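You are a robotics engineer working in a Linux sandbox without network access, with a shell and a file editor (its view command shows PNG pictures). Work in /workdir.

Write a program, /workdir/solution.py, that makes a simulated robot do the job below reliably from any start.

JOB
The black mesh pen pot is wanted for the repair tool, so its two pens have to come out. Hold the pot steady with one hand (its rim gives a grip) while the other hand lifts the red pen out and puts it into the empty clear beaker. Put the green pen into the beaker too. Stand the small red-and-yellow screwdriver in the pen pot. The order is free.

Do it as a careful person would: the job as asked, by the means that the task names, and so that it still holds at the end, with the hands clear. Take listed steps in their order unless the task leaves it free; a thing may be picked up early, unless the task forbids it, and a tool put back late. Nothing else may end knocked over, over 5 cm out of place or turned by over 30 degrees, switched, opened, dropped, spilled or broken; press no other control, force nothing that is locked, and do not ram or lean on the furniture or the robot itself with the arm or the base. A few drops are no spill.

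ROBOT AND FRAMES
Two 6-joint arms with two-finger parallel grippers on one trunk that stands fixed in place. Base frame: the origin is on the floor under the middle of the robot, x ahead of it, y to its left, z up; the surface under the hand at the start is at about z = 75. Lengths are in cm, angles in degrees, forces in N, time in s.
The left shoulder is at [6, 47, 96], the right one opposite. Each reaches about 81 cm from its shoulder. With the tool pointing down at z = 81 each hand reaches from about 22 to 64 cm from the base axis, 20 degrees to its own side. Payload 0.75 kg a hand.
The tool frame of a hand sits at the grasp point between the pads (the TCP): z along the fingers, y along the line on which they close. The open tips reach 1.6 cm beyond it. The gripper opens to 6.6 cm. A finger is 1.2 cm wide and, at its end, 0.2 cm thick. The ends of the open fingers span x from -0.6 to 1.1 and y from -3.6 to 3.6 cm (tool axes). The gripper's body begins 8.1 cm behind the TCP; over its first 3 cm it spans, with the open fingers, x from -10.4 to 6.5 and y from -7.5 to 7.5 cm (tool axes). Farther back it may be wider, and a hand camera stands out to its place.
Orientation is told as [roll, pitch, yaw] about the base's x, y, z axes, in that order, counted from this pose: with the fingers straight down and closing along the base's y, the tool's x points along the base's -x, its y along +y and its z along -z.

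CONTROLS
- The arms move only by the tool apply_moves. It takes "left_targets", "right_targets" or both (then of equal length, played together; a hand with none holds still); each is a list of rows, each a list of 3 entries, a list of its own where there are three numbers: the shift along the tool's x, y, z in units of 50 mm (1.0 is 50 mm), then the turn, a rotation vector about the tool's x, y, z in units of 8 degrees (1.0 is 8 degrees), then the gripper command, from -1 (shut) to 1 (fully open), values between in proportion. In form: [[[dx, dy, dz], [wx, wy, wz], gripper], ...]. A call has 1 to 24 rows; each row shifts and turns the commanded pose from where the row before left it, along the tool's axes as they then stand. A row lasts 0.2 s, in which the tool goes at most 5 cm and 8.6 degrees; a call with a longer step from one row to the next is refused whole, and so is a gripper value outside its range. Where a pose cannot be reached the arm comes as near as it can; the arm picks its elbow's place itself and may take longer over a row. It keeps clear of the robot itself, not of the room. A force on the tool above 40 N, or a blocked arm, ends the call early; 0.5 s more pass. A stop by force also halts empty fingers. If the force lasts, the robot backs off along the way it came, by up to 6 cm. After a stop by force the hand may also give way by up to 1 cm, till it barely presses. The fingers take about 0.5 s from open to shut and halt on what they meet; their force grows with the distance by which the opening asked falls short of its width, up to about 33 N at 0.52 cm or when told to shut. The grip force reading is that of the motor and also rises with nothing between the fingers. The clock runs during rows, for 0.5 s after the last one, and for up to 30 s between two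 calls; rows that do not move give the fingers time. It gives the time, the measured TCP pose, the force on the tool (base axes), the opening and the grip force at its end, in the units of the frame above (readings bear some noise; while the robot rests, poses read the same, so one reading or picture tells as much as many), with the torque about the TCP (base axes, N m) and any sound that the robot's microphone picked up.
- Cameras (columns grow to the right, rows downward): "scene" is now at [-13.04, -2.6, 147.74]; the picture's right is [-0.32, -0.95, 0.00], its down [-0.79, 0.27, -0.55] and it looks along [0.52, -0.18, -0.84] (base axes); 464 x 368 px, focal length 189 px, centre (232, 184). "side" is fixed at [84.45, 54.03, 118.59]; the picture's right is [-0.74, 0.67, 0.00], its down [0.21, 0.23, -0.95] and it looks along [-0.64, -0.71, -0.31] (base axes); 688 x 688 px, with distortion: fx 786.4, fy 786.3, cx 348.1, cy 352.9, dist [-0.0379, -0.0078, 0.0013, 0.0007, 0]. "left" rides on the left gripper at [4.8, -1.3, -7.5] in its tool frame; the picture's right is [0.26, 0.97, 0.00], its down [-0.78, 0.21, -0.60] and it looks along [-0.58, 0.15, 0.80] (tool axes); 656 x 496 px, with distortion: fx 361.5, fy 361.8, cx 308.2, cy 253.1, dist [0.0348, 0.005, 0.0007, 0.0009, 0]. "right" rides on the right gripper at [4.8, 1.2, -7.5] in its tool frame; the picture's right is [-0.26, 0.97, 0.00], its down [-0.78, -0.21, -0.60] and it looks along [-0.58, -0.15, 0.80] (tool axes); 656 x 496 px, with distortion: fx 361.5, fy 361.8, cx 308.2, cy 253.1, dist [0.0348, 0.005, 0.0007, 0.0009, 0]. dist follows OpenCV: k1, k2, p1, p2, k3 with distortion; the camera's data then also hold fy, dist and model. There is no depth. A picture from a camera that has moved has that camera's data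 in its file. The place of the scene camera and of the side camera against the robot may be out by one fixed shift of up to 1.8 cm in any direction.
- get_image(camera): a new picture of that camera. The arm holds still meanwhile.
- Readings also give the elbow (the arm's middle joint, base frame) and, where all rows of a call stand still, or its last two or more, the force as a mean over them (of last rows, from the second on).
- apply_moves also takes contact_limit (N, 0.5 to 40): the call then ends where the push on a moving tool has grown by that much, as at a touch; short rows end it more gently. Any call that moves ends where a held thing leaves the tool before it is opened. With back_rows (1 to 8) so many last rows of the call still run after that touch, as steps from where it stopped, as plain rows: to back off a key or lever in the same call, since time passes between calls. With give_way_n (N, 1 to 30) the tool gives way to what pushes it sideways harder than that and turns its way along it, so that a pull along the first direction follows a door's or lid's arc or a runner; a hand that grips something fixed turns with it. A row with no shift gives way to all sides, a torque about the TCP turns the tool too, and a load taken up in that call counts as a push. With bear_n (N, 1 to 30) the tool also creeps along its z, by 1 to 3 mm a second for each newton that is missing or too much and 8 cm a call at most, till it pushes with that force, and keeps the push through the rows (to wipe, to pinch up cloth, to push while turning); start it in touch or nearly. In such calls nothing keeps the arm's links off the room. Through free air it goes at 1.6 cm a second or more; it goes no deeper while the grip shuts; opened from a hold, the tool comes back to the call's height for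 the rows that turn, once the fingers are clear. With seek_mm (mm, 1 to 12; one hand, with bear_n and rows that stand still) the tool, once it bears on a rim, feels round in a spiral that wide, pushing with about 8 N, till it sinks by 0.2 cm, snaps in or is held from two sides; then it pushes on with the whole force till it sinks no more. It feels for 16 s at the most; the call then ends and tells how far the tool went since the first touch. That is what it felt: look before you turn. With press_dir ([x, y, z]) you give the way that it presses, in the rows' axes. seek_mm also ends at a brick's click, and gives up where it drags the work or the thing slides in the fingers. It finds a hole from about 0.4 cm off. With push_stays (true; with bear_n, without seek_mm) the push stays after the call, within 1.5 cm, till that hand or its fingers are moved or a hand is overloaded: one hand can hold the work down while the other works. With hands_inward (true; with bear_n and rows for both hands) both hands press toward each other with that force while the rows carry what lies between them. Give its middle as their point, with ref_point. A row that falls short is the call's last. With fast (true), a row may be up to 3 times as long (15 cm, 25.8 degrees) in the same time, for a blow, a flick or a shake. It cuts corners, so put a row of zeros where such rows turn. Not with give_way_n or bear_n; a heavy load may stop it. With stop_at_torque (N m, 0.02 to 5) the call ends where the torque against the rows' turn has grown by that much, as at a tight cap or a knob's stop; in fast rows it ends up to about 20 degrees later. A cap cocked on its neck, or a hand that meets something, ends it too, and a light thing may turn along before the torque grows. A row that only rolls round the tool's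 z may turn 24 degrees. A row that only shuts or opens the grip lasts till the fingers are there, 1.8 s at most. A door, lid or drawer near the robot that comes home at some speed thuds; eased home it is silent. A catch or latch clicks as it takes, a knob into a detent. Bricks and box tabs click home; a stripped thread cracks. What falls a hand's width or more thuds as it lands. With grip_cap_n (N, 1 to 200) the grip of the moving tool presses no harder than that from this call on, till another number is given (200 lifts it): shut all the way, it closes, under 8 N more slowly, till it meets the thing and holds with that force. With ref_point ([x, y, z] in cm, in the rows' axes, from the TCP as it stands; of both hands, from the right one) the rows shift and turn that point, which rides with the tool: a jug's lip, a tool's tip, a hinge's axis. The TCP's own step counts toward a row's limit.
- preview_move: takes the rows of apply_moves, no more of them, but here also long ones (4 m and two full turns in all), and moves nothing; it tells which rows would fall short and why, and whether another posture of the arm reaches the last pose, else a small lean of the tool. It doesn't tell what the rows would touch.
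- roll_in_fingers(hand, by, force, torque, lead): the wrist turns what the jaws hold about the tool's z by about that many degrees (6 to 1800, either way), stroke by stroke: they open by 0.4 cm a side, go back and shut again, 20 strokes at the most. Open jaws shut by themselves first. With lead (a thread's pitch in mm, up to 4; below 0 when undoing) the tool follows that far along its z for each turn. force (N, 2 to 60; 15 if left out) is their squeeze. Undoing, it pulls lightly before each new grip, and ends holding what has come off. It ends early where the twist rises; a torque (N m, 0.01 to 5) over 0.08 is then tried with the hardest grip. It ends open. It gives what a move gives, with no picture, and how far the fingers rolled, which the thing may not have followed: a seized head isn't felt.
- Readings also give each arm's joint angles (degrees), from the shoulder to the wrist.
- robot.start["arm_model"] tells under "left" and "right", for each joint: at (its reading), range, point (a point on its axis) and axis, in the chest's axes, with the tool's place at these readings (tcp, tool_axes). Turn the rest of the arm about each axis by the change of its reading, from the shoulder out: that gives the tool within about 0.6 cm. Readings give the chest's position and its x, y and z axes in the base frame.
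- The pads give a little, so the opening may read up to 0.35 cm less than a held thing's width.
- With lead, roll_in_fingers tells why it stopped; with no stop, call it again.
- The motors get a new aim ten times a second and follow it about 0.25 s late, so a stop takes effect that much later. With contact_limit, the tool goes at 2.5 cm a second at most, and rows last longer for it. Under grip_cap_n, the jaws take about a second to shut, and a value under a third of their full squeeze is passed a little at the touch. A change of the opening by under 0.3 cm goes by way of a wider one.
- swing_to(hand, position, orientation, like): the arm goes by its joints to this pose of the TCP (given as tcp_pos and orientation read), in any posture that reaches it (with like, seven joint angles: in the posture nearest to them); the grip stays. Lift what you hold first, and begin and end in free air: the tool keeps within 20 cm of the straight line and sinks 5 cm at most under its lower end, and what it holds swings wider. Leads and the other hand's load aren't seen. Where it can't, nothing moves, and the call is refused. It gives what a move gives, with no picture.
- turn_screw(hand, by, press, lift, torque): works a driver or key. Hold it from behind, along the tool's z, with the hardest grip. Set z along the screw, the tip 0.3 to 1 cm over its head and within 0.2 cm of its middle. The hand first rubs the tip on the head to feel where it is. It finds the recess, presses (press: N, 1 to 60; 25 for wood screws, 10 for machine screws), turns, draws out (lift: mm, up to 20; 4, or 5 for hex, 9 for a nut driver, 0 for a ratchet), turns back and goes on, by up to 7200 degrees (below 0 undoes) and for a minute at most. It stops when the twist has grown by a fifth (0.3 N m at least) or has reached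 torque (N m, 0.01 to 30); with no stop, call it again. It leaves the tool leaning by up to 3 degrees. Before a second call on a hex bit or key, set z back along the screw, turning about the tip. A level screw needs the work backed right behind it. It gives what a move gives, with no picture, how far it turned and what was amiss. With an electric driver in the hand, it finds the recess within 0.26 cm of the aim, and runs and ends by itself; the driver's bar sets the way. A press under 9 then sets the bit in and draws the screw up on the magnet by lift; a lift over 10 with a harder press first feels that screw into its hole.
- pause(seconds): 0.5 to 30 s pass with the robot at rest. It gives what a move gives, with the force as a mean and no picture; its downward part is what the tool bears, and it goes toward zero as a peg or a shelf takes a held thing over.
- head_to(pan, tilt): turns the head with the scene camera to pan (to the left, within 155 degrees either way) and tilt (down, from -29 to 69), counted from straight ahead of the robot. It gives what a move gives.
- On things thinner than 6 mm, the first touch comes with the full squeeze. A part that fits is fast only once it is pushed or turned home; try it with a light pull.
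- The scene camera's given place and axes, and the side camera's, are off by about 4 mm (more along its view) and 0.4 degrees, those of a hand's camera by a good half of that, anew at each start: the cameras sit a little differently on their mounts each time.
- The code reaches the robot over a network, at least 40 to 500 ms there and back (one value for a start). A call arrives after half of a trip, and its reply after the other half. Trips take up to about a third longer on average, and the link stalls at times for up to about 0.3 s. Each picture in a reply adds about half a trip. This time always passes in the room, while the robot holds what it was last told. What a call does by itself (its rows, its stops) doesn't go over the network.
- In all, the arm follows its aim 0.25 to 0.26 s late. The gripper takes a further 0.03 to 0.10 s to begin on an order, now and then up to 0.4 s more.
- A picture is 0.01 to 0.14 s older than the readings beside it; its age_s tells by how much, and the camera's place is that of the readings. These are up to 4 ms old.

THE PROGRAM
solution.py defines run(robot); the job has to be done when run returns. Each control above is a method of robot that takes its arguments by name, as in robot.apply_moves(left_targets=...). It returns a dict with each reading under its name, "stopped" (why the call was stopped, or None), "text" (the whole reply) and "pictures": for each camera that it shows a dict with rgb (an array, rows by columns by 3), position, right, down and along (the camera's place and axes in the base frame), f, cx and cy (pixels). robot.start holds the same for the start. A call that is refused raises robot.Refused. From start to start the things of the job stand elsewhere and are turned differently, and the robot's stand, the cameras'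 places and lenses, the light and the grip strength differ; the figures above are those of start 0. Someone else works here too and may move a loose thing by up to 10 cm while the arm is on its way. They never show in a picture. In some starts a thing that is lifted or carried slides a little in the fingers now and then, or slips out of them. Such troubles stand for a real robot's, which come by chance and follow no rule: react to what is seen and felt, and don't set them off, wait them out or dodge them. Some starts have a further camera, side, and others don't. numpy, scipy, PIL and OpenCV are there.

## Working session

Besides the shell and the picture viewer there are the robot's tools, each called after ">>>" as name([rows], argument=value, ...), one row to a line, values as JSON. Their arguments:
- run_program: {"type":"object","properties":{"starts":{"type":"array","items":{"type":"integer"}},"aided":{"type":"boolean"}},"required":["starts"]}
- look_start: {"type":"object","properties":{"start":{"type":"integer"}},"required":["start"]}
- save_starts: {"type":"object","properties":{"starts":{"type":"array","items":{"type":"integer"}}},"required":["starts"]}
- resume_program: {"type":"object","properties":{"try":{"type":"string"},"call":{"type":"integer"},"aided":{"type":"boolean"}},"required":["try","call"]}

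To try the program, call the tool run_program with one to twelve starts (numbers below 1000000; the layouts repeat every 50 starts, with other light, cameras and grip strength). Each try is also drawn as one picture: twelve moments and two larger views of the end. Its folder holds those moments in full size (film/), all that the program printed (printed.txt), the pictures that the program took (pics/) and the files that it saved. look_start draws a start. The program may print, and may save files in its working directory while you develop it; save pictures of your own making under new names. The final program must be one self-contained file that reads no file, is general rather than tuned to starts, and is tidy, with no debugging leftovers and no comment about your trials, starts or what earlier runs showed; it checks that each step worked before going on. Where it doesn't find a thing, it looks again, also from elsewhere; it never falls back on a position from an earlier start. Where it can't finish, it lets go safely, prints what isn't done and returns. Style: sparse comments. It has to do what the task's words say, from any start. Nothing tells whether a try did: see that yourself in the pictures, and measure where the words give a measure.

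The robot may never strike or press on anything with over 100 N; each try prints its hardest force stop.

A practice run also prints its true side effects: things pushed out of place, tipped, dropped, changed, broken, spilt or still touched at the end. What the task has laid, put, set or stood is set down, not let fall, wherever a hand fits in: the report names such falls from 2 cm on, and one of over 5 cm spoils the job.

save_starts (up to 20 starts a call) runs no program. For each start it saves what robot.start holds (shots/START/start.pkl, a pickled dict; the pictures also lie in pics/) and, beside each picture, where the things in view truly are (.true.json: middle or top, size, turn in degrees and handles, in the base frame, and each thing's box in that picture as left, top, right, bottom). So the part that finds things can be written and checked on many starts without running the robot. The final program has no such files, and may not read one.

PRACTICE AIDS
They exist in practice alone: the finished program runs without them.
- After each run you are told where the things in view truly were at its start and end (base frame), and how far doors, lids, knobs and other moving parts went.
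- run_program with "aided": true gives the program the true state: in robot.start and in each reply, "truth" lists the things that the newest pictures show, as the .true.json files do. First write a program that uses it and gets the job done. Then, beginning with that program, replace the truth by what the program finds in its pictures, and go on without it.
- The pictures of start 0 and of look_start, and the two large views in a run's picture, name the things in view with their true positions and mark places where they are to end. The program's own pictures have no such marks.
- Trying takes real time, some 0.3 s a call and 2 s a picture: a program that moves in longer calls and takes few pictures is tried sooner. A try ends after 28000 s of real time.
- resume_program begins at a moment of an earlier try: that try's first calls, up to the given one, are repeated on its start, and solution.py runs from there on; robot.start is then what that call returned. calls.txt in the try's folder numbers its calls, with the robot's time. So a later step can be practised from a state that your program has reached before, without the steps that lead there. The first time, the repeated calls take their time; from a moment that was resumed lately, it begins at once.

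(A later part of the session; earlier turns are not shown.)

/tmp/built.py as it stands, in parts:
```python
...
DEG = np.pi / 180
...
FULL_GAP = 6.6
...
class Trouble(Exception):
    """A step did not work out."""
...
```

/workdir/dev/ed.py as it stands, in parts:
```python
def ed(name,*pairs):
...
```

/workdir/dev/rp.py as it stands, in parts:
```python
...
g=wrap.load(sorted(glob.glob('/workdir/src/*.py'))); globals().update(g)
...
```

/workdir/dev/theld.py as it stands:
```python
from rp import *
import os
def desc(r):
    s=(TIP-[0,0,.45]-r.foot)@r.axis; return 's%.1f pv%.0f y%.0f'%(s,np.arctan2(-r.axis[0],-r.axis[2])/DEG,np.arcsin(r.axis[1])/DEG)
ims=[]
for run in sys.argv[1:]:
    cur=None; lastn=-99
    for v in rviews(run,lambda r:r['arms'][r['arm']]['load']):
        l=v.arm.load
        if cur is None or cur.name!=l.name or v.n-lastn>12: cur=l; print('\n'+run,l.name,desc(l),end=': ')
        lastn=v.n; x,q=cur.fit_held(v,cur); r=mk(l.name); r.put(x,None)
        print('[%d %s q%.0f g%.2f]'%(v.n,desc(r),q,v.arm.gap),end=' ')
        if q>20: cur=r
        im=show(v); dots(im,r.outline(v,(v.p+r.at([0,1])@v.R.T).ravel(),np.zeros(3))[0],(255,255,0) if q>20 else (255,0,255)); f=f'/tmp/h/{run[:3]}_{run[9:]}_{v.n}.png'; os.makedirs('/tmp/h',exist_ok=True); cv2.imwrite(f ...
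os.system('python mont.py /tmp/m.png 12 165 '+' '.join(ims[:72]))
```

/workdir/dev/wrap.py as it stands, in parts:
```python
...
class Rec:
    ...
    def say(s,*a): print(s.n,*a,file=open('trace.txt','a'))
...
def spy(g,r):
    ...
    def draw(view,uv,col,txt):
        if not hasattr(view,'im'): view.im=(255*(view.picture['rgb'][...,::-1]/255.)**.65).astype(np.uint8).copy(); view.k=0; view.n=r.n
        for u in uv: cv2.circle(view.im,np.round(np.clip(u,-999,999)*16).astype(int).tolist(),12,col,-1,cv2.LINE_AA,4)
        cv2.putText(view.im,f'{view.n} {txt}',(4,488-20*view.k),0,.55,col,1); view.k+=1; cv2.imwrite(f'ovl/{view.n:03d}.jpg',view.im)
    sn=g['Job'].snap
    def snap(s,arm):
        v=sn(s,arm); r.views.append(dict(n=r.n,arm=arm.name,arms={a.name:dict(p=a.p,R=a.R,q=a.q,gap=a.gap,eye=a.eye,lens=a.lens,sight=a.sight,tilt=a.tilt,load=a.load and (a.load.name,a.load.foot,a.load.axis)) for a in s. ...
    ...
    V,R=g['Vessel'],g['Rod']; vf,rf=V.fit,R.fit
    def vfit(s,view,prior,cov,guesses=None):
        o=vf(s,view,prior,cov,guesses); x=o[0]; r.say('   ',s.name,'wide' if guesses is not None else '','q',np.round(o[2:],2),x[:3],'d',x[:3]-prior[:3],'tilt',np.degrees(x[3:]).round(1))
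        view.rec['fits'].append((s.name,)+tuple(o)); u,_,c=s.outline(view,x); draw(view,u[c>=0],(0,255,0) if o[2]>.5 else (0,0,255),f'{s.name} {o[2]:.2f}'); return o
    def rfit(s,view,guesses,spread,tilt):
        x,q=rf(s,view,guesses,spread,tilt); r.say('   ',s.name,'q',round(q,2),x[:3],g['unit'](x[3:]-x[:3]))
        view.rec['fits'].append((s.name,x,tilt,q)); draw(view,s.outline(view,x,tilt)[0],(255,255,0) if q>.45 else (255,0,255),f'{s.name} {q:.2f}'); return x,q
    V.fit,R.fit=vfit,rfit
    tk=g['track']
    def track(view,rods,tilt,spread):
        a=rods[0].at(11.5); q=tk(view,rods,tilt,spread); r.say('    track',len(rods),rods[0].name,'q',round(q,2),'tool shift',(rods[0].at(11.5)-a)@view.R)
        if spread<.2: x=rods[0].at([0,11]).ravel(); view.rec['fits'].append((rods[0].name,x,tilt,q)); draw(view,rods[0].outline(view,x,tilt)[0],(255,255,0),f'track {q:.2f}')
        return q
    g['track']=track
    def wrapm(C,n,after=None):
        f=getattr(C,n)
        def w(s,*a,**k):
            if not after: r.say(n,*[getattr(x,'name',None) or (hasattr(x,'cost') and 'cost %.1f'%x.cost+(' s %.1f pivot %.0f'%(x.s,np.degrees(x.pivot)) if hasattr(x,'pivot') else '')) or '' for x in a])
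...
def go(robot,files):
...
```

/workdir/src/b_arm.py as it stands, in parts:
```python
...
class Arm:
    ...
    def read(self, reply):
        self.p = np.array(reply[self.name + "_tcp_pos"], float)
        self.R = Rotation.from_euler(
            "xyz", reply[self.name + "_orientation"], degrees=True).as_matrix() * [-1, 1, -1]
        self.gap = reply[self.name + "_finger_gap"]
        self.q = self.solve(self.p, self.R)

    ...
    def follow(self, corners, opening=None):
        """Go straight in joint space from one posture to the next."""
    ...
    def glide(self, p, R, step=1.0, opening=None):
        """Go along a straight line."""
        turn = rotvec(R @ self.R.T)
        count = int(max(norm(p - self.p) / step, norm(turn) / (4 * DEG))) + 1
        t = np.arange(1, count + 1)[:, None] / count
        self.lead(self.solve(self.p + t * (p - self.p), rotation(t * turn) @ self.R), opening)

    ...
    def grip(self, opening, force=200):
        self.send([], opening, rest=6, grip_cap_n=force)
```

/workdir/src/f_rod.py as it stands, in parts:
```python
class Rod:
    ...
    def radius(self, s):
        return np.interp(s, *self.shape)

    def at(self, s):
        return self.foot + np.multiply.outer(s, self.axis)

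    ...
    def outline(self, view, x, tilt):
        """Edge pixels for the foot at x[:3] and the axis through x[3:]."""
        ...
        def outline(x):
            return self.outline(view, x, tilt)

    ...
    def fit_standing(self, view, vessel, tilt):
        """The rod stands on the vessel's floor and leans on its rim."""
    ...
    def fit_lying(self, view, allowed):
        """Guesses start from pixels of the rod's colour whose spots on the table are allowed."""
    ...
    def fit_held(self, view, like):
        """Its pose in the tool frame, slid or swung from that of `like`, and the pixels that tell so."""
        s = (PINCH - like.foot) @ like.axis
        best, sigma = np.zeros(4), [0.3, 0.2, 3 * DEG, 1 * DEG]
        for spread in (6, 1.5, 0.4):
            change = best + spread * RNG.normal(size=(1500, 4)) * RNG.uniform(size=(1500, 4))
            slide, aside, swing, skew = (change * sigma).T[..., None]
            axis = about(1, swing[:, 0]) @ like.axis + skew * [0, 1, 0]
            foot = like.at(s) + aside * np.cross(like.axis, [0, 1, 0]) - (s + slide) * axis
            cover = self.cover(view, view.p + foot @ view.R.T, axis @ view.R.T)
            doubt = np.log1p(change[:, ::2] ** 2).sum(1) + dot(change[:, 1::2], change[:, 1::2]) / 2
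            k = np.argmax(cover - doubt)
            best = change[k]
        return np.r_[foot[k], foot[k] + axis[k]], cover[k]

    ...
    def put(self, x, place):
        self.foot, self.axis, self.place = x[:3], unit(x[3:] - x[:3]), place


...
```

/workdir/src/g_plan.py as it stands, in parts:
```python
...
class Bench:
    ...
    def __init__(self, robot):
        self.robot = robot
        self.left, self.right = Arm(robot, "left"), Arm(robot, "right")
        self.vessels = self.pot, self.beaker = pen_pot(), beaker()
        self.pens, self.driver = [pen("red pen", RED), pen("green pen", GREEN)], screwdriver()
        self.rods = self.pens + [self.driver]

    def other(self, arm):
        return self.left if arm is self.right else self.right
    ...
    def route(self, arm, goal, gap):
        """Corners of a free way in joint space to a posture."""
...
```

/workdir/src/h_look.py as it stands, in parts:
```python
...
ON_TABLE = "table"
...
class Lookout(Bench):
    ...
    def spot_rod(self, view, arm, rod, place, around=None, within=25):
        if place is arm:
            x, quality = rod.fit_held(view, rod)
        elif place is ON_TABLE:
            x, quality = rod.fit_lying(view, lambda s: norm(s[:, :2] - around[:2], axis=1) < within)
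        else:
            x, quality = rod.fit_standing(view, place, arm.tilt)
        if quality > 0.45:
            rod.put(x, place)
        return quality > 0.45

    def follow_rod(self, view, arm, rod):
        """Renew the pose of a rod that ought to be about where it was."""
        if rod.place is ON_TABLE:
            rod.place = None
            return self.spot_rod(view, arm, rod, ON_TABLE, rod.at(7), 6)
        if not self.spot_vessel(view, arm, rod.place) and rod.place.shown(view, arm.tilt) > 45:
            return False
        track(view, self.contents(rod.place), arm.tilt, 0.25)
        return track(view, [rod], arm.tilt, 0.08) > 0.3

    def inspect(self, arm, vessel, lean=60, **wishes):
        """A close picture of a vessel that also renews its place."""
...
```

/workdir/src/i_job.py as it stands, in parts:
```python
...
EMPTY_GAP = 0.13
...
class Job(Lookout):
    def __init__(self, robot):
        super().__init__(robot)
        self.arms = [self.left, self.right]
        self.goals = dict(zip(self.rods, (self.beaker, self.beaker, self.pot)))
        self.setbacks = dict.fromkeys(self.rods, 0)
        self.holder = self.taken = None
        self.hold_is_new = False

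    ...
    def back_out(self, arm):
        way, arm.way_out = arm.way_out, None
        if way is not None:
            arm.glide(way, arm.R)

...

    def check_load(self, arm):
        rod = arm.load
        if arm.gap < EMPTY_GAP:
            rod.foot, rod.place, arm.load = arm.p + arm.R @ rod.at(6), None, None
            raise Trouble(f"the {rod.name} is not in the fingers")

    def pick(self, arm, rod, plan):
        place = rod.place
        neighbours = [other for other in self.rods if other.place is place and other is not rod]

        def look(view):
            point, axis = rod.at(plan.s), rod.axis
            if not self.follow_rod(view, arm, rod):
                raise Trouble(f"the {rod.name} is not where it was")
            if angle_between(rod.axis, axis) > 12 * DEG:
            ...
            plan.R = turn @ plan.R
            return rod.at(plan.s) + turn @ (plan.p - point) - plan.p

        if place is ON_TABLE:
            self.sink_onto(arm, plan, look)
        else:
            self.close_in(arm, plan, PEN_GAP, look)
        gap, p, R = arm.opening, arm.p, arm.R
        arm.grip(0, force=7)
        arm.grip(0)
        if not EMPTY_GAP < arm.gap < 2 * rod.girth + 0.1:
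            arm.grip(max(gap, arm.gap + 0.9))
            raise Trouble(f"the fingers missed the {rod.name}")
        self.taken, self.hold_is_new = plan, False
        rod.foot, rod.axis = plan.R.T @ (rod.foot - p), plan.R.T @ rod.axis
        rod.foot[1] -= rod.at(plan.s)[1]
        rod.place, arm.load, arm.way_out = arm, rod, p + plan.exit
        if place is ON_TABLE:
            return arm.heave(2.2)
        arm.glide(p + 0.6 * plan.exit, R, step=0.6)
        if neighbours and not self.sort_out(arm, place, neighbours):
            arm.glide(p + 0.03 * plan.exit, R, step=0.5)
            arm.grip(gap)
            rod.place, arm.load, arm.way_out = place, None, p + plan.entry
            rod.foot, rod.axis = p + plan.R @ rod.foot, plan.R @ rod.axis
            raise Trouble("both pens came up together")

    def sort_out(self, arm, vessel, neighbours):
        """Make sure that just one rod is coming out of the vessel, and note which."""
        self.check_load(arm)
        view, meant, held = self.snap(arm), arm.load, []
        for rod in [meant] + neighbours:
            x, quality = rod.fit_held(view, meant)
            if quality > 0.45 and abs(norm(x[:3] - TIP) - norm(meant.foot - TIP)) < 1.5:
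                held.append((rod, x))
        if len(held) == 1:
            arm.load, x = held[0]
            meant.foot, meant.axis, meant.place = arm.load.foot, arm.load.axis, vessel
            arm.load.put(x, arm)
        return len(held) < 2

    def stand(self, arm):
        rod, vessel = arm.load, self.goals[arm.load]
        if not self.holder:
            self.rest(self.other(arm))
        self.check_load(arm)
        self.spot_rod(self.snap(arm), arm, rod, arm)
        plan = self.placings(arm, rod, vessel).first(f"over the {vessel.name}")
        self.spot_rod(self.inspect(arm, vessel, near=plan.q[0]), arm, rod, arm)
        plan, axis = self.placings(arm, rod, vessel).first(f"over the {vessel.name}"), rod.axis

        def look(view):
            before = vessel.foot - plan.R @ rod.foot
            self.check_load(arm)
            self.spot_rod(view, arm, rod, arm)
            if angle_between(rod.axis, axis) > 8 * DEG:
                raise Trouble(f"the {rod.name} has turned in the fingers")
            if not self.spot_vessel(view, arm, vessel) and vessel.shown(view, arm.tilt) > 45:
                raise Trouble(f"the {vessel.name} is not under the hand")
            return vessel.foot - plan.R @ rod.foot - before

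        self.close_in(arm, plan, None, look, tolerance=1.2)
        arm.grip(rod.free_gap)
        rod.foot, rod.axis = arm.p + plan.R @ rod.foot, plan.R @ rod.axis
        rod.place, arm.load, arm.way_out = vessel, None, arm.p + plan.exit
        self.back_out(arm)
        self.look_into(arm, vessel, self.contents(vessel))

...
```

View /tmp/m.png

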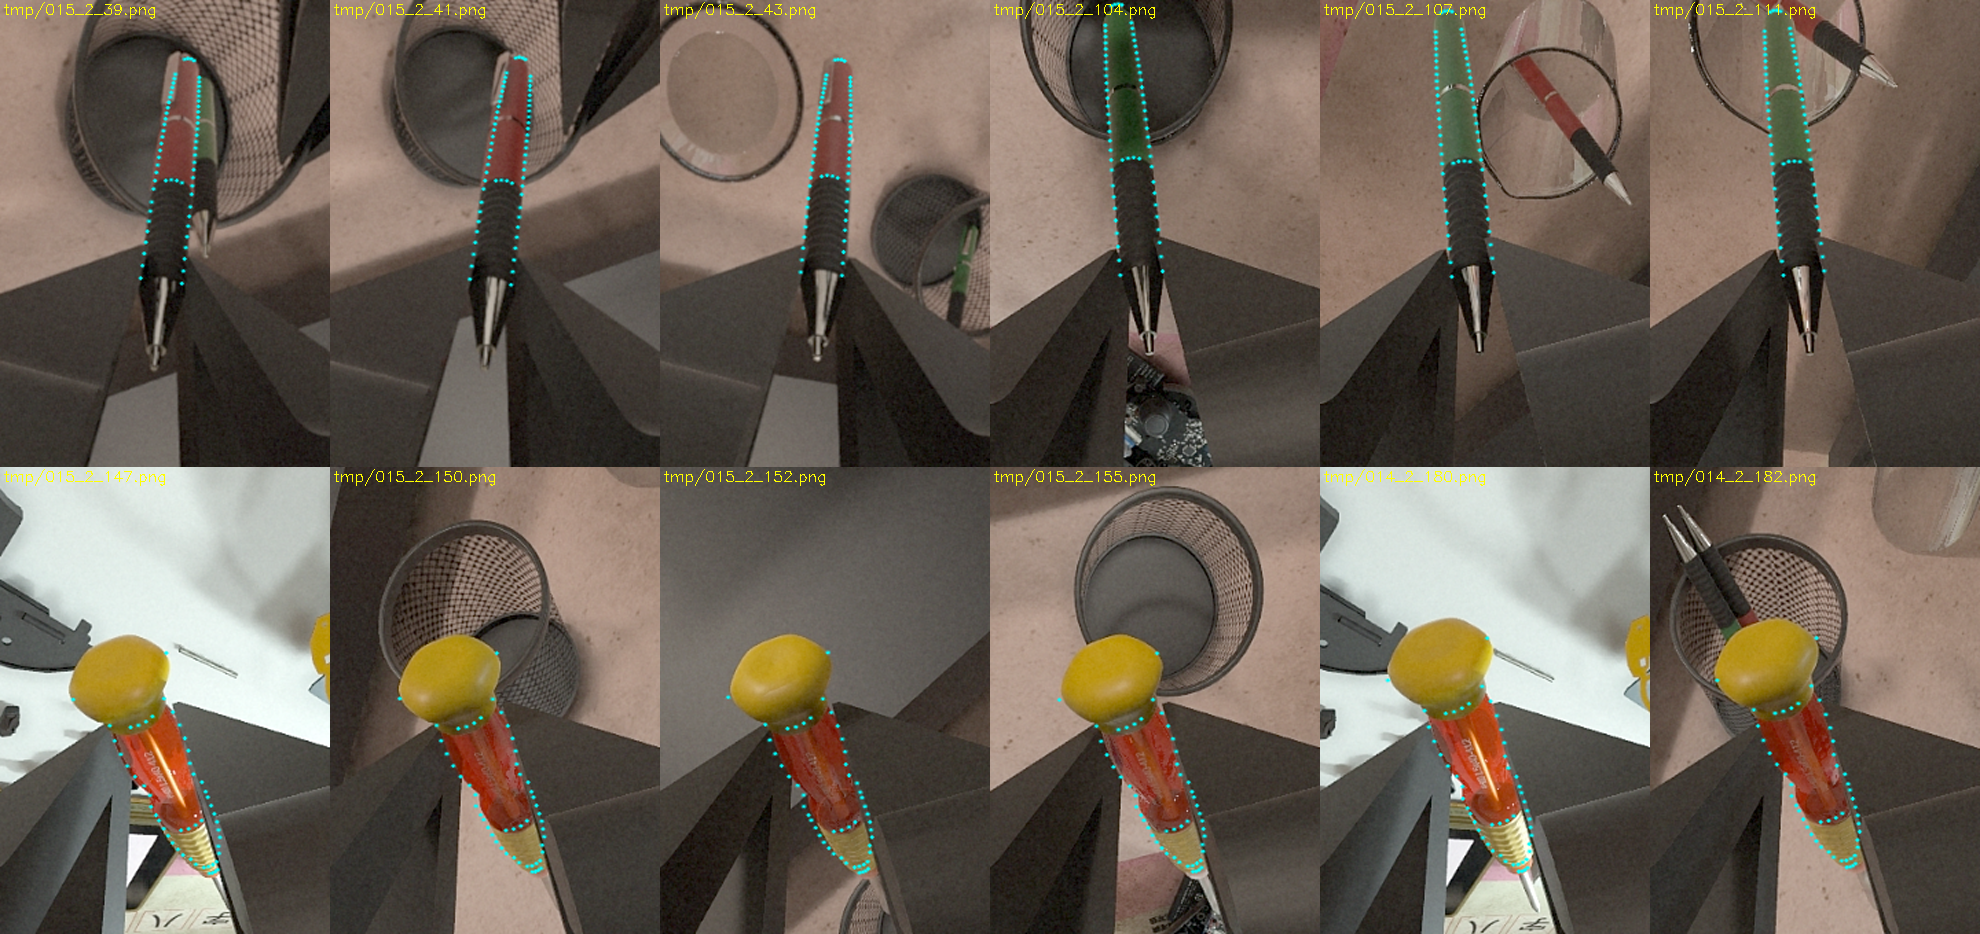

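```bash
cd /workdir/dev; cat > e1.py <<'E'
from ed import ed
ed('f_rod.py',
'''            slide, aside, swing, skew =''','''            change[0] = 0
            slide, aside, swing, skew =''',
'''            k = np.argmax(cover - doubt)''','''            k = np.argmax(cover - 1.5 * doubt - 3 * (doubt > 0))''')
ed('h_look.py',
('        if place is arm:','    def follow_rod'),
'''        if place is ON_TABLE:
            x, quality = rod.fit_lying(view, lambda s: norm(s[:, :2] - around[:2], axis=1) < within)
        else:
            x, quality = rod.fit_standing(view, place, arm.tilt)
        if quality > 0.45:
            rod.put(x, place)
        return quality > 0.45

''',
('    def go(','    def snap'),
'''    def go(self, arm, q, opening=FULL_GAP, may_displace=True):
        opening = None if arm.load else opening
        try:
            corners = self.route(arm, q, max(arm.gap, opening or 0))
        except NoRoom:
            if not may_displace or self.holder:
                raise
            self.rest(self.other(arm), may_displace=False)
            corners = self.route(arm, q, max(arm.gap, opening or 0))
        arm.follow(corners, opening)

    def rest(self, arm, may_displace=True):
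        waist = -20 * np.sign(arm.shoulder[1])
        q = np.array([waist, -8, 88, 0, 92, waist]) * DEG
        if norm(q - arm.q) > 5 * DEG:
            self.go(arm, q, arm.opening, may_displace)

''')
ed('g_plan.py','''        self.rods = self.pens + [self.driver]
''','''        self.rods = self.pens + [self.driver]
        self.holder = None
''')
ed('i_job.py','self.holder = self.taken = None','self.taken = None',
('    def check_load','    def pick'),
'''    def check_load(self, arm, view):
        """Make sure that the rod is still held, and see how it sits in the fingers."""
        rod = arm.load
        if arm.gap < EMPTY_GAP:
            rod.foot, rod.place, arm.load = arm.p + arm.R @ rod.at(6), None, None
            raise Trouble(f"the {rod.name} is not in the fingers")
        x, cover = rod.fit_held(view, rod)
        if cover > 15:
            rod.put(x, arm)

''',
'''        arm.grip(0, force=7)
''','''        arm.grip(2 * rod.radius(plan.s) - 0.1)
''',
('        arm.glide(p + 0.6 * plan.exit','    def stand'),
'''        arm.glide(p + 0.3 * plan.exit, R, step=0.5)
        self.back_out(arm)
        for other in neighbours:
            view = self.snap(arm)
            if other.fit_held(view, rod)[1] > 2 * max(rod.fit_held(view, rod)[1], 10):
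                poses = rod.at([0, 1]).ravel(), other.at([0, 1]).ravel()
                other.put(poses[0], arm)
                rod.put(poses[1], place)
                rod = arm.load = other

''',
'''        self.check_load(arm)
        self.spot_rod(self.snap(arm), arm, rod, arm)
''','''        self.check_load(arm, self.snap(arm))
''',
'self.spot_rod(self.inspect(arm, vessel, near=plan.q[0]), arm, rod, arm)','self.check_load(arm, self.inspect(arm, vessel, near=plan.q[0]))',
'''            self.check_load(arm)
            self.spot_rod(view, arm, rod, arm)
''','''            self.check_load(arm, view)
''')
E
python e1.py; python - <<'E'
s=open('wrap.py').read()
s=s.replace("""    tk=g['track']
""","""    fh=R.fit_held
    def hfit(s,view,like):
        x,q=fh(s,view,like); a=g['unit'](x[3:]-x[:3]); r.say('    held',s.name,'cover %.0f s %.1f pv %.0f'%(q,(g['PINCH']-x[:3])@a,np.degrees(np.arctan2(-a[0],-a[2]))))
        if q>10: draw(view,s.outline(view,(view.p+x.reshape(2,3)@view.R.T).ravel(),np.zeros(3))[0],(255,255,0),f'held {s.name} {q:.0f}')
        return x,q
    R.fit_held=hfit
    tk=g['track']
""")
open('wrap.py','w').write(s)
E
python theld.py 014_start2 015_start2
```

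```text
014_start2 screwdriver s9.5 pv-68 y0: [180 s9.2 pv-69 y0 q123 g1.14] [182 s9.2 pv-69 y0 q126 g1.08] [184 s9.2 pv-69 y0 q130 g1.08] [186 s9.2 pv-68 y-0 q130 g1.08] 
015_start2 red pen s11.9 pv13 y-0: [39 s11.9 pv13 y-0 q64 g0.81] [41 s12.0 pv11 y-2 q85 g0.80] [43 s12.1 pv10 y-0 q72 g0.80] [45 s12.1 pv10 y-0 q70 g0.80] 
015_start2 green pen s12.1 pv17 y1: [104 s12.0 pv18 y0 q113 g0.78] [107 s12.0 pv18 y0 q105 g0.82] [109 s12.0 pv17 y0 q105 g0.82] [111 s12.0 pv17 y0 q104 g0.82] 
015_start2 screwdriver s9.8 pv-68 y0: [147 s9.5 pv-68 y-2 q114 g1.13] [150 s9.4 pv-68 y-1 q125 g1.13] [152 s9.4 pv-68 y-0 q126 g1.12] [153 s9.4 pv-68 y-0 q125 g1.12] [155 s9.4 pv-67 y-1 q113 g1.12] [157 s9.3 pv-67 y-1 q122 g1.12] [159 s9.3 pv-67 y-1 q120 g1.12] 
```

>>> run_program(starts=[3,4,5,6], aided=true)

```text
start 3: the program ran to its end; ended at 317 s after 130 calls; force stops 0; side effects: none; picture: runs/016_start3/film.png
truly, at the start (base frame, cm): pen pot middle [25.4, -11.0, 79.9], turned 116.0 degrees; pen middle [25.8, -10.0, 81.4], turned 117.0 degrees; beaker top [34.0, 25.3, 75.4], turned 177.0 degrees; pen middle [24.2, -10.8, 81.4], turned 113.0 degrees; red screwdriver middle [53.1, -12.2, 75.7], turned -151.0 degrees; pen pot top [25.4, -11.0, 75.4], turned 116.0 degrees; thumb stick middle [42.6, -2.0, 78.2], turned to -0.0 degrees (shut 0.0, open 20.0); lab beaker middle [34.2, 25.3, 79.7], turned 177.0 degrees; ribbon cable middle [45.4, -4.3, 77.7], turned to 0.1 degrees (shut 0.0, open 50.0); thumb stick middle [48.7, 1.1, 78.3], turned to -0.0 degrees (shut 0.0, open 20.0); worn battery pack middle [41.8, -4.4, 75.3], turned -34.0 degrees; opened gamepad middle [46.6, -1.7, 76.6], turned -90.0 degrees; ribbon loop middle [47.1, -5.3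, 78.1], turned to -0.0 degrees (shut 0.0, open 50.0); pair of tweezers middle [43.2, -19.9, 75.5], turned -134.0 degrees; tweezer leg middle [42.8, -21.1, 75.5], turned to -0.0 degrees (shut 0.0, open 4.0); flex tail middle [52.3, -2.4, 78.4], turned to -0.0 degrees (shut 0.0, open 50.0)
truly, at the end (base frame, cm): pen pot middle [25.4, -11.4, 79.9], turned 113.0 degrees; pen middle [31.5, 25.6, 82.5], turned -164.0 degrees; beaker top [34.0, 25.3, 75.4], turned 177.0 degrees; pen middle [33.6, 23.7, 82.2], turned -95.0 degrees; red screwdriver middle [25.9, -11.6, 79.9], turned 160.0 degrees; pen pot top [25.4, -11.4, 75.4], turned 113.0 degrees; lab beaker middle [34.2, 25.3, 79.7], turned 177.0 degrees; iron's power key middle [42.8, 41.6, 77.2], slid to -0.0 (shut 0.0, open 0.2); cordless soldering iron middle [42.8, 41.7, 76.2], turned -90.0 degrees; soldering tray middle [46.5, 41.0, 75.7], turned -90.0 degrees; green circuit board middle [49.2, 36.0, 75.6], turned -90.0 degrees; tweezer leg middle [42.8, -21.1, 75.5], turned to -0.0 degrees (shut 0.0, open 4.0); pair of tweezers middle [43.2, -19.9, 75.5], turned -134.0 degrees; swivel cap middle [22.8, -10.5, 84.8], turned to -1.3 degrees (shut 0.0, open 360.0); inner frame middle [49.3, -19.4, 75.7], turned -123.0 degrees; test key middle [58.7, -47.4, 76.8], slid to -0.0 (shut 0.0, open 0.2)
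truly, parts that move: thumb stick turns from 0 (shut) to 20 (open) degrees: -0 at the start, -0 to -0 on the way, -0 at the end; ribbon cable turns from 0 (shut) to 50 (open) degrees: 0.1 at the start, 0.1 to 0.1 on the way, 0.1 at the end; thumb stick turns from 0 (shut) to 20 (open) degrees: -0 at the start, -0 to -0 on the way, -0 at the end; ribbon loop turns from 0 (shut) to 50 (open) degrees: -0 at the start, -0 to -0 on the way, -0 at the end; tweezer leg turns from 0 (shut) to 4 (open) degrees: -0 at the start, -0 to -0 on the way, -0 at the end; flex tail turns from 0 (shut) to 50 (open) degrees: -0 at the start, -0 to -0 on the way, -0 at the end; flex contact pad turns from 0 (shut) to 50 (open) degrees: 1.5 at the start, 1.5 to 1.6 on the way, 1.6 at the end; iron's power key slides from 0 (shut) to 2 (open) mm: -0 at the start, -0 to -0 on the way, -0 at the end
130 Done: both pens are in the beaker and the screwdriver stands in the pen pot.

start 4: the program ran to its end; ended at 391 s after 166 calls; force stops 3, the hardest at 40 N; side effects: none; picture: runs/016_start4/film.png
truly, at the start (base frame, cm): pen pot middle [26.8, -6.3, 79.9], turned -83.0 degrees; pen middle [26.1, -7.2, 81.4], turned -82.0 degrees; beaker top [30.6, 15.4, 75.4], turned -26.0 degrees; pen middle [27.9, -6.9, 81.4], turned -86.0 degrees; red screwdriver middle [53.1, -12.2, 75.7], turned -151.0 degrees; pen pot top [26.8, -6.3, 75.4], turned -83.0 degrees; lab beaker middle [30.4, 15.5, 79.7], turned -26.0 degrees; pair of tweezers middle [43.2, -19.9, 75.5], turned -134.0 degrees; tweezer leg middle [42.8, -21.1, 75.5], turned to -0.0 degrees (shut 0.0, open 4.0); thumb stick middle [42.6, -2.0, 78.2], turned to -0.0 degrees (shut 0.0, open 20.0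); ribbon cable middle [45.4, -4.3, 77.7], turned to 0.1 degrees (shut 0.0, open 50.0); ribbon loop middle [47.1, -5.3, 78.1], turned to -0.0 degrees (shut 0.0, open 50.0); flex contact pad middle [49.6, -7.7, 78.3], turned to 1.5 degrees (shut 0.0, open 50.0); swivel cap middle [47.9, -15.1, 75.8], turned to -0.0 degrees (shut 0.0, open 360.0); worn battery pack middle [41.8, -4.4, 75.3], turned -34.0 degrees; inner frame middle [49.3, -19.3, 75.7], turned -123.0 degrees
truly, at the end (base frame, cm): pen pot middle [26.9, -7.6, 79.9], turned -86.0 degrees; pen middle [31.4, 14.9, 81.5], turned -63.0 degrees; beaker top [30.6, 15.4, 75.4], turned -26.0 degrees; pen middle [29.5, 13.4, 82.3], turned -82.0 degrees; red screwdriver middle [26.6, -7.8, 80.1], turned 105.0 degrees; pen pot top [26.9, -7.6, 75.4], turned -86.0 degrees; cordless soldering iron middle [42.8, 41.7, 76.2], turned -90.0 degrees; soldering tray middle [46.5, 41.0, 75.7], turned -90.0 degrees; green circuit board middle [49.2, 36.0, 75.6], turned -90.0 degrees; lab beaker middle [30.4, 15.5, 79.7], turned -26.0 degrees; tweezer leg middle [42.8, -21.1, 75.5], turned to -0.0 degrees (shut 0.0, open 4.0); pair of tweezers middle [43.2, -19.9, 75.5], turned -134.0 degrees; inner frame middle [49.3, -19.4, 75.7], turned -123.0 degrees; test key middle [58.7, -47.4, 76.8], slid to -0.0 (shut 0.0, open 0.2); red circuit board middle [41.5, -57.0, 75.3], turned -90.0 degrees; swivel cap middle [25.9, -4.9, 85.2], turned to -2.6 degrees (shut 0.0, open 360.0)
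truly, parts that move: tweezer leg turns from 0 (shut) to 4 (open) degrees: -0 at the start, -0 to -0 on the way, -0 at the end; thumb stick turns from 0 (shut) to 20 (open) degrees: -0 at the start, -0 to -0 on the way, -0 at the end; ribbon cable turns from 0 (shut) to 50 (open) degrees: 0.1 at the start, 0.1 to 0.1 on the way, 0.1 at the end; ribbon loop turns from 0 (shut) to 50 (open) degrees: -0 at the start, -0 to -0 on the way, -0 at the end; flex contact pad turns from 0 (shut) to 50 (open) degrees: 1.5 at the start, 1.5 to 1.6 on the way, 1.6 at the end; swivel cap turns from 0 (shut) to 360 (open) degrees: -0 at the start, -2.6 to -0 on the way, -2.6 at the end; thumb stick turns from 0 (shut) to 20 (open) degrees: -0 at the start, -0 to -0 on the way, -0 at the end; thumb stick turns from 0 (shut) to 20 (open) degrees: -0 at the start, -0 to -0 on the way, -0 at the end
36 Setback: the right arm stopped: stopped in row 2 (right hand): the force on the tool passed its limit at 40 N 
40 Setback: no free pose to take the red pen.
45 Setback: no free pose to hold the pot.
45 Setback: no free pose to hold the pot.
45 Setback: no free pose to hold the pot.
45 Setback: no free pose to hold the pot.
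89 Setback: the right arm stopped: stopped in row 16 (right hand): the force on the tool passed its limit at 40 N
108 Setback: no free pose over the beaker.
114 Setback: the right arm stopped: stopped in row 3 (right hand): the force on the tool passed its limit at 40 N 
130 Setback: row 1 steps farther than a row can; nothing moved.
165 Done: both pens are in the beaker and the screwdriver stands in the pen pot.

start 5: the program ran to its end; ended at 366 s after 184 calls; force stops 0; side effects: none; picture: runs/016_start5/film.png
truly, at the start (base frame, cm): pen pot middle [29.5, -9.6, 79.9], turned 17.0 degrees; pen middle [30.5, -10.2, 81.4], turned 17.0 degrees; beaker top [37.6, 17.2, 75.4], turned 92.0 degrees; pen middle [29.9, -8.5, 81.4], turned 14.0 degrees; red screwdriver middle [58.1, -12.2, 75.7], turned -151.0 degrees; pen pot top [29.5, -9.6, 75.4], turned 17.0 degrees; lab beaker middle [37.6, 17.0, 79.7], turned 92.0 degrees; thumb stick middle [47.6, -2.0, 78.2], turned to -0.0 degrees (shut 0.0, open 20.0); thumb stick middle [53.7, 1.1, 78.3], turned to -0.0 degrees (shut 0.0, open 20.0); ribbon cable middle [50.4, -4.3, 77.7], turned to 0.1 degrees (shut 0.0, open 50.0); opened gamepad middle [51.6, -1.7, 76.6], turned -90.0 degrees; worn battery pack middle [46.8, -4.4, 75.3], turned -34.0 degrees; ribbon loop middle [52.1, -5.3, 78.1], turned to -0.0 degrees (shut 0.0, open 50.0); flex tail middle [57.3, -2.4, 78.4], turned to -0.0 degrees (shut 0.0, open 50.0); flex contact pad middle [54.6, -7.7, 78.3], turned to 1.5 degrees (shut 0.0, open 50.0); key board middle [55.6, -4.1, 77.2], turned -90.0 degrees
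truly, at the end (base frame, cm): pen pot middle [29.4, -10.0, 79.9], turned 16.0 degrees; pen middle [37.7, 15.1, 82.0], turned -94.0 degrees; beaker top [37.6, 17.2, 75.4], turned 92.0 degrees; pen middle [37.0, 16.4, 81.4], turned -97.0 degrees; red screwdriver middle [30.0, -9.8, 79.8], turned 168.0 degrees; pen pot top [29.4, -10.0, 75.4], turned 16.0 degrees; iron's power key middle [47.8, 41.6, 77.2], slid to -0.0 (shut 0.0, open 0.2); lab beaker middle [37.6, 17.0, 79.7], turned 92.0 degrees; cordless soldering iron middle [47.8, 41.7, 76.2], turned -90.0 degrees; swivel cap middle [26.8, -9.2, 84.8], turned to 0.0 degrees (shut 0.0, open 360.0); soldering tray middle [51.5, 41.0, 75.7], turned -90.0 degrees; green circuit board middle [54.2, 36.0, 75.6], turned -90.0 degrees; pair of tweezers middle [48.2, -19.9, 75.5], turned -134.0 degrees; tweezer leg middle [47.8, -21.1, 75.5], turned to -0.0 degrees (shut 0.0, open 4.0); inner frame middle [54.3, -19.3, 75.7], turned -123.0 degrees; red circuit board middle [46.5, -57.0, 75.3], turned -90.0 degrees
truly, parts that move: thumb stick turns from 0 (shut) to 20 (open) degrees: -0 at the start, -0 to -0 on the way, -0 at the end; thumb stick turns from 0 (shut) to 20 (open) degrees: -0 at the start, -0 to -0 on the way, -0 at the end; ribbon cable turns from 0 (shut) to 50 (open) degrees: 0.1 at the start, 0.1 to 0.1 on the way, 0.1 at the end; ribbon loop turns from 0 (shut) to 50 (open) degrees: -0 at the start, -0 to -0 on the way, -0 at the end; flex tail turns from 0 (shut) to 50 (open) degrees: -0 at the start, -0 to -0 on the way, -0 at the end; flex contact pad turns from 0 (shut) to 50 (open) degrees: 1.5 at the start, 1.5 to 1.6 on the way, 1.6 at the end; tweezer leg turns from 0 (shut) to 4 (open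) degrees: -0 at the start, -0 to -0 on the way, -0 at the end; iron's power key slides from 0 (shut) to 2 (open) mm: -0 at the start, -0 to -0 on the way, -0 at the end
53 Setback: something is in the way of the right hand.
120 Setback: row 1 steps farther than a row can; nothing moved.
136 Setback: the right arm stopped: stopped in row 8 (right hand): the held thing left the tool; the commanded pos
137 Setback: the screwdriver is not in the fingers.
183 Done: both pens are in the beaker and the screwdriver stands in the pen pot.

start 6: the program ran to its end; ended at 217 s after 126 calls; force stops 0; side effects: none; picture: runs/016_start6/film.png
truly, at the start (base frame, cm): pen pot middle [27.6, -15.7, 79.9], turned 72.0 degrees; pen middle [28.6, -15.3, 81.4], turned 72.0 degrees; beaker top [25.1, 6.0, 75.4], turned 100.0 degrees; pen middle [26.9, -14.7, 81.4], turned 68.0 degrees; red screwdriver middle [53.1, -12.2, 75.7], turned -151.0 degrees; pen pot top [27.6, -15.7, 75.4], turned 72.0 degrees; lab beaker middle [25.1, 5.8, 79.7], turned 100.0 degrees; thumb stick middle [42.6, -2.0, 78.2], turned to -0.0 degrees (shut 0.0, open 20.0); ribbon cable middle [45.4, -4.3, 77.7], turned to 0.1 degrees (shut 0.0, open 50.0); tweezer leg middle [42.8, -21.1, 75.5], turned to -0.0 degrees (shut 0.0, open 4.0); pair of tweezers middle [43.2, -19.9, 75.5], turned -134.0 degrees; worn battery pack middle [41.8, -4.4, 75.3], turned -34.0 degrees; ribbon loop middle [47.1, -5.3, 78.1], turned to -0.0 degrees (shut 0.0, open 50.0); thumb stick middle [48.7, 1.1, 78.3], turned to -0.0 degrees (shut 0.0, open 20.0); opened gamepad middle [46.6, -1.6, 76.6], turned -90.0 degrees; flex contact pad middle [49.6, -7.6, 78.3], turned to 1.5 degrees (shut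 0.0, open 50.0)
truly, at the end (base frame, cm): pen pot middle [27.2, -16.0, 79.9], turned 73.0 degrees; pen middle [23.4, 7.8, 82.5], turned 156.0 degrees; beaker top [25.1, 6.0, 75.4], turned 100.0 degrees; pen middle [25.9, 6.2, 81.5], turned 10.0 degrees; red screwdriver middle [27.8, -16.2, 79.8], turned 161.0 degrees; swivel cap middle [24.6, -15.0, 84.7], turned to 1.7 degrees (shut 0.0, open 360.0); cordless soldering iron middle [42.8, 41.7, 76.2], turned -90.0 degrees; soldering tray middle [46.5, 41.0, 75.7], turned -90.0 degrees; green circuit board middle [49.2, 36.0, 75.6], turned -90.0 degrees; tweezer leg middle [42.8, -21.1, 75.5], turned to -0.0 degrees (shut 0.0, open 4.0); pair of tweezers middle [43.2, -19.9, 75.5], turned -134.0 degrees; inner frame middle [49.3, -19.3, 75.7], turned -123.0 degrees; blue circuit board middle [58.5, 39.0, 75.3], turned -90.0 degrees; solder reel middle [57.9, 47.2, 76.2], turned -130.0 degrees; test key middle [58.7, -47.4, 76.8], slid to -0.0 (shut 0.0, open 0.2); red circuit board middle [41.5, -57.0, 75.3], turned -90.0 degrees
truly, parts that move: thumb stick turns from 0 (shut) to 20 (open) degrees: -0 at the start, -0 to -0 on the way, -0 at the end; ribbon cable turns from 0 (shut) to 50 (open) degrees: 0.1 at the start, 0.1 to 0.1 on the way, 0.1 at the end; tweezer leg turns from 0 (shut) to 4 (open) degrees: -0 at the start, -0 to -0 on the way, -0 at the end; ribbon loop turns from 0 (shut) to 50 (open) degrees: -0 at the start, -0 to -0 on the way, -0 at the end; thumb stick turns from 0 (shut) to 20 (open) degrees: -0 at the start, -0 to -0 on the way, -0 at the end; flex contact pad turns from 0 (shut) to 50 (open) degrees: 1.5 at the start, 1.5 to 1.6 on the way, 1.6 at the end; flex tail turns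 from 0 (shut) to 50 (open) degrees: -0 at the start, -0 to -0 on the way, -0 at the end; thumb stick turns from 0 (shut) to 20 (open) degrees: -0 at the start, -0 to -0 on the way, -0 at the end
126 Done: both pens are in the beaker and the screwdriver stands in the pen pot.
```

```bash
cd /workdir; awk '($1>=11&&$1<=62)||($1>=86&&$1<=91)||($1>=106&&$1<=116)||($1>=127&&$1<=131)' runs/016_start4/trace.txt | grep -v 'track 1' | cut -c1-150; sed -n '36p;89p;114p' runs/016_start4/calls.txt | cut -c1-300
```

```text
11     pen pot  q [0.87] [26.74 -5.73 74.39] d [ 0.07  0.11 -0.38] tilt [-1.5  2.   0.4]
11     red pen q 0.82 [25.76 -2.99 74.93] [ 0.04 -0.53  0.85]
11     green pen q 0.8 [27.8  -2.78 74.87] [ 0.01 -0.53  0.85]
11 hold_pot
14     pen pot  q [0.84] [26.92 -6.57 74.8 ] d [ 0.18 -0.84  0.11] tilt [-1.8  3.4  1.4]
14 close_in left cost 7.5  
16     pen pot  q [0.87] [27.01 -6.77 75.17] d [ 0.09 -0.2   0.27] tilt [-1.5  3.6  1.2]
17       glide left [26.77 -2.63 89.36] err [ 0.16 -0.    0.09] F [-0.6, 15.9, 2.6] gap 2.81
18     pen pot  q [0.74] [26.96 -6.75 75.28] d [-0.05  0.03  0.19] tilt [-1.6  3.2  0.9]
19       glide left [26.72 -2.6  89.47] err [-0.08  0.01 -0.11] F [0.5, 1.1, -7.8] gap 2.81
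20       glide left [27.48 -2.9  87.64] err [-0.   -0.07  0.13] F [-2.5, 12.3, 4.6] gap 2.81
21       glide left [28.13 -3.15 86.09] err [ 0.03 -0.09  0.06] F [-3.4, 14.3, 3.5] gap 2.81
22       glide left [28.44 -3.27 85.36] err [-0.03 -0.14 -0.05] F [-1.3, 7.1, 4.1] gap 2.81
23       grip left 0 gap 0.51 14.4
23 look_into right pen pot 
25     pen pot  q [0.75] [27.35 -6.27 75.16] d [0.4  0.48 0.02] tilt [ 1.9 -0.1  0.4]
25     red pen q 0.79 [25.86 -3.39 75.62] [ 0.09 -0.53  0.84]
25     green pen q 0.77 [27.83 -3.37 75.51] [ 0.   -0.53  0.85]
25 pick right red pen cost 4.2 s 12.2 pivot 20
25 close_in right cost 4.2 s 12.2 pivot 20  
28     pen pot  q [0.8] [27.4  -6.55 75.43] d [ 0.05 -0.29  0.35] tilt [ 0.5 -2.4  0.3]
28     track 2 red pen q 0.71 tool shift [-0.11 -0.09 -0.07]
29       glide right [ 27.16 -13.54  91.62] err [-0.32 -0.21 -0.16] F [-2.2, 1.2, -10.2] gap 1.61
30     pen pot  q [0.79] [27.47 -6.63 75.46] d [ 0.07 -0.07  0.25] tilt [ 0.8 -2.4  0.2]
30     track 2 red pen q 0.72 tool shift [-0.01 -0.03  0.06]
31       glide right [ 27.26 -13.55  91.63] err [0.1  0.13 0.16] F [-12.5, -7.4, 1.5] gap 1.61
32       glide right [ 27.04 -12.23  89.53] err [ 0.26 -0.    0.18] F [1.4, -1.4, 6.6] gap 1.61
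33       glide right [ 27.04 -12.23  89.53] err [-0.04  0.02 -0.03] F [2.3, 3.4, 4.1] gap 1.61
34       glide right [ 26.89 -11.32  88.09] err [ 0.76 -0.12  0.97] F [-5.8, -16.2, 14.7] gap 1.61
35       glide right [ 26.82 -10.9   87.42] err [1.28 0.15 1.75] F [-3.2, -24.7, 32.8] gap 1.68
36   [call 36 apply_moves stopped in row 2 (right hand): the force on the tool passed its limit at 40 N (the readings are from after the stop); the co
36 PRINT Setback: the right arm stopped: stopped in row 2 (right hand): the force on the tool passed its limit at 40 N (the readings are from after th
37       glide right [ 27.26 -13.55  91.63] err [-0.14  0.09 -0.26] F [11.0, 10.6, -7.7] gap 1.61
37 look_into right pen pot 
40     pen pot  q [0.79] [27.4  -6.2  75.34] d [-0.07  0.43  0.1 ] tilt [ 0.1 -1.   0.9]
40     red pen q 0.71 [26.05 -3.52 75.76] [ 0.15 -0.51  0.84]
40     green pen q 0.62 [28.71 -3.17 75.75] [-0.05 -0.54  0.84]
40 PRINT Setback: no free pose to take the red pen.
40 release_pot
41       grip left 2.8 gap 2.83 0.1
42       glide left [26.72 -2.6  89.47] err [0.02 0.19 0.41] F [3.8, -14.0, -6.9] gap 2.83
42 hold_pot
45 PRINT Setback: no free pose to hold the pot.
45 release_pot
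45 hold_pot
45 PRINT Setback: no free pose to hold the pot.
45 release_pot
45 hold_pot
45 PRINT Setback: no free pose to hold the pot.
45 release_pot
45 hold_pot
45 PRINT Setback: no free pose to hold the pot.
45 release_pot
45 hold_pot
48     pen pot  q [0.92] [26.4  -7.17 74.92] d [-1.01 -0.97 -0.25] tilt [0.3 3.  4.9]
48 close_in left cost 28.9  
50     pen pot  q [0.96] [26.1  -7.15 74.71] d [-0.3   0.02 -0.25] tilt [-0.5  2.2  3.2]
51       glide left [22.35 -5.1  88.61] err [ 0.11  0.06 -0.09] F [-5.6, 11.2, 4.3] gap 2.81
52     pen pot  q [0.91] [26.07 -7.22 74.71] d [-0.03 -0.08 -0.14] tilt [-0.4  2.4  2.4]
53       glide left [22.32 -5.18 88.61] err [-0.04 -0.11  0.02] F [7.0, -10.2, -7.2] gap 2.81
54       glide left [22.3  -6.17 86.88] err [ 0.06  0.06 -0.02] F [-4.4, 11.7, 6.5] gap 2.81
55       glide left [22.29 -7.02 85.4 ] err [-0.07 -0.06 -0.04] F [-4.4, 11.1, 5.3] gap 2.81
56       glide left [22.28 -7.42 84.71] err [-0.   -0.01  0.09] F [-3.9, 10.4, 6.7] gap 2.81
57       grip left 0 gap 0.57 13.7
57 look_into right pen pot 
59     pen pot  q [0.88] [26.88 -7.17 75.43] d [0.81 0.05 0.58] tilt [0.7 0.1 0.7]
59     red pen q 0.77 [26.4  -4.24 75.92] [ 0.05 -0.54  0.84]
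59     green pen q 0.81 [27.86 -4.33 75.91] [-0.02 -0.53  0.85]
59 pick right red pen cost 5.4 s 11.9 pivot 15
59 close_in right cost 5.4 s 11.9 pivot 15  
61     pen pot  q [0.89] [27.19 -7.61 75.2 ] d [ 0.31 -0.44 -0.02] tilt [-0.7 -0.3  1. ]
61     track 2 red pen q 0.88 tool shift [ 0.06 -0.01  0.06]
62       glide right [ 27.01 -13.5   91.39] err [-0.18  0.12 -0.01] F [10.0, 14.4, -1.8] gap 1.61
86       glide right [31.72 13.15 88.15] err [ 0.18 -0.2   0.36] F [-7.6, -12.8, 5.7] gap 0.78
87       grip right 1.9 gap 1.89 0.0
88       glide right [32.64 11.17 92.6 ] err [-0.16 -0.02 -0.42] F [14.4, 21.3, -3.3] gap 1.89
88 look_into right beaker 
89   [call 89 apply_moves stopped in row 16 (right hand): the force on the tool passed its limit at 40 N (the readings are from after the stop); the c
89 PRINT Setback: the right arm stopped: stopped in row 16 (right hand): the force on the tool passed its limit at 40 N (the readings are from after t
89 look_into right pen pot 
91     pen pot  q [0.91] [26.78 -7.09 75.29] d [-0.53  0.58  0.21] tilt [ 0.7  0.7 -0.1]
91     green pen q 0.86 [27.76 -4.24 75.78] [ 0.05 -0.51  0.86]
91 pick right green pen cost 1.2 s 12.0 pivot 22
91 close_in right cost 1.2 s 12.0 pivot 22  
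108     beaker  q [0.57] [30.58 15.27 75.  ] d [ 0.03 -0.4   0.03] tilt [-1.  -1.6  0.1]
108     held green pen cover 102 s 12.1 pv 25
108 PRINT Setback: no free pose over the beaker.
108 release_pot
109       grip left 2.8 gap 2.76 0.0
110       glide left [22.32 -5.18 88.61] err [-0.18  0.03  0.35] F [5.6, -12.6, -9.2] gap 2.76
110 stand right
113     held green pen cover 104 s 12.0 pv 25
114   [call 114 apply_moves stopped in row 3 (right hand): the force on the tool passed its limit at 40 N (the readings are from after the stop); the 
114 PRINT Setback: the right arm stopped: stopped in row 3 (right hand): the force on the tool passed its limit at 40 N (the readings are from after t
114 stand right
115     held green pen cover 104 s 12.1 pv 25
128     beaker  q [0.79] [30.5  15.36 75.16] d [-0.06 -0.21  0.17] tilt [-1.3 -0.3  0.3]
128     red pen q 0.88 [30.61 17.48 75.5 ] [ 0.11 -0.43  0.9 ]
128     green pen q 0.52 [28.98 15.06 75.62] [ 0.05 -0.24  0.97]
128 find_rod  screwdriver
130     screwdriver q 0.88 [57.23 -9.15 75.5 ] [-0.88 -0.48 -0.03]
130 PRINT Setback: row 1 steps farther than a row can; nothing moved.
130 pick right screwdriver cost 0.9 s 9.4 pivot -71
130 sink_onto right cost 0.9 s 9.4 pivot -71 
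36 82.1 s apply_moves
89 221.8 s apply_moves
114 284.7 s apply_moves
```

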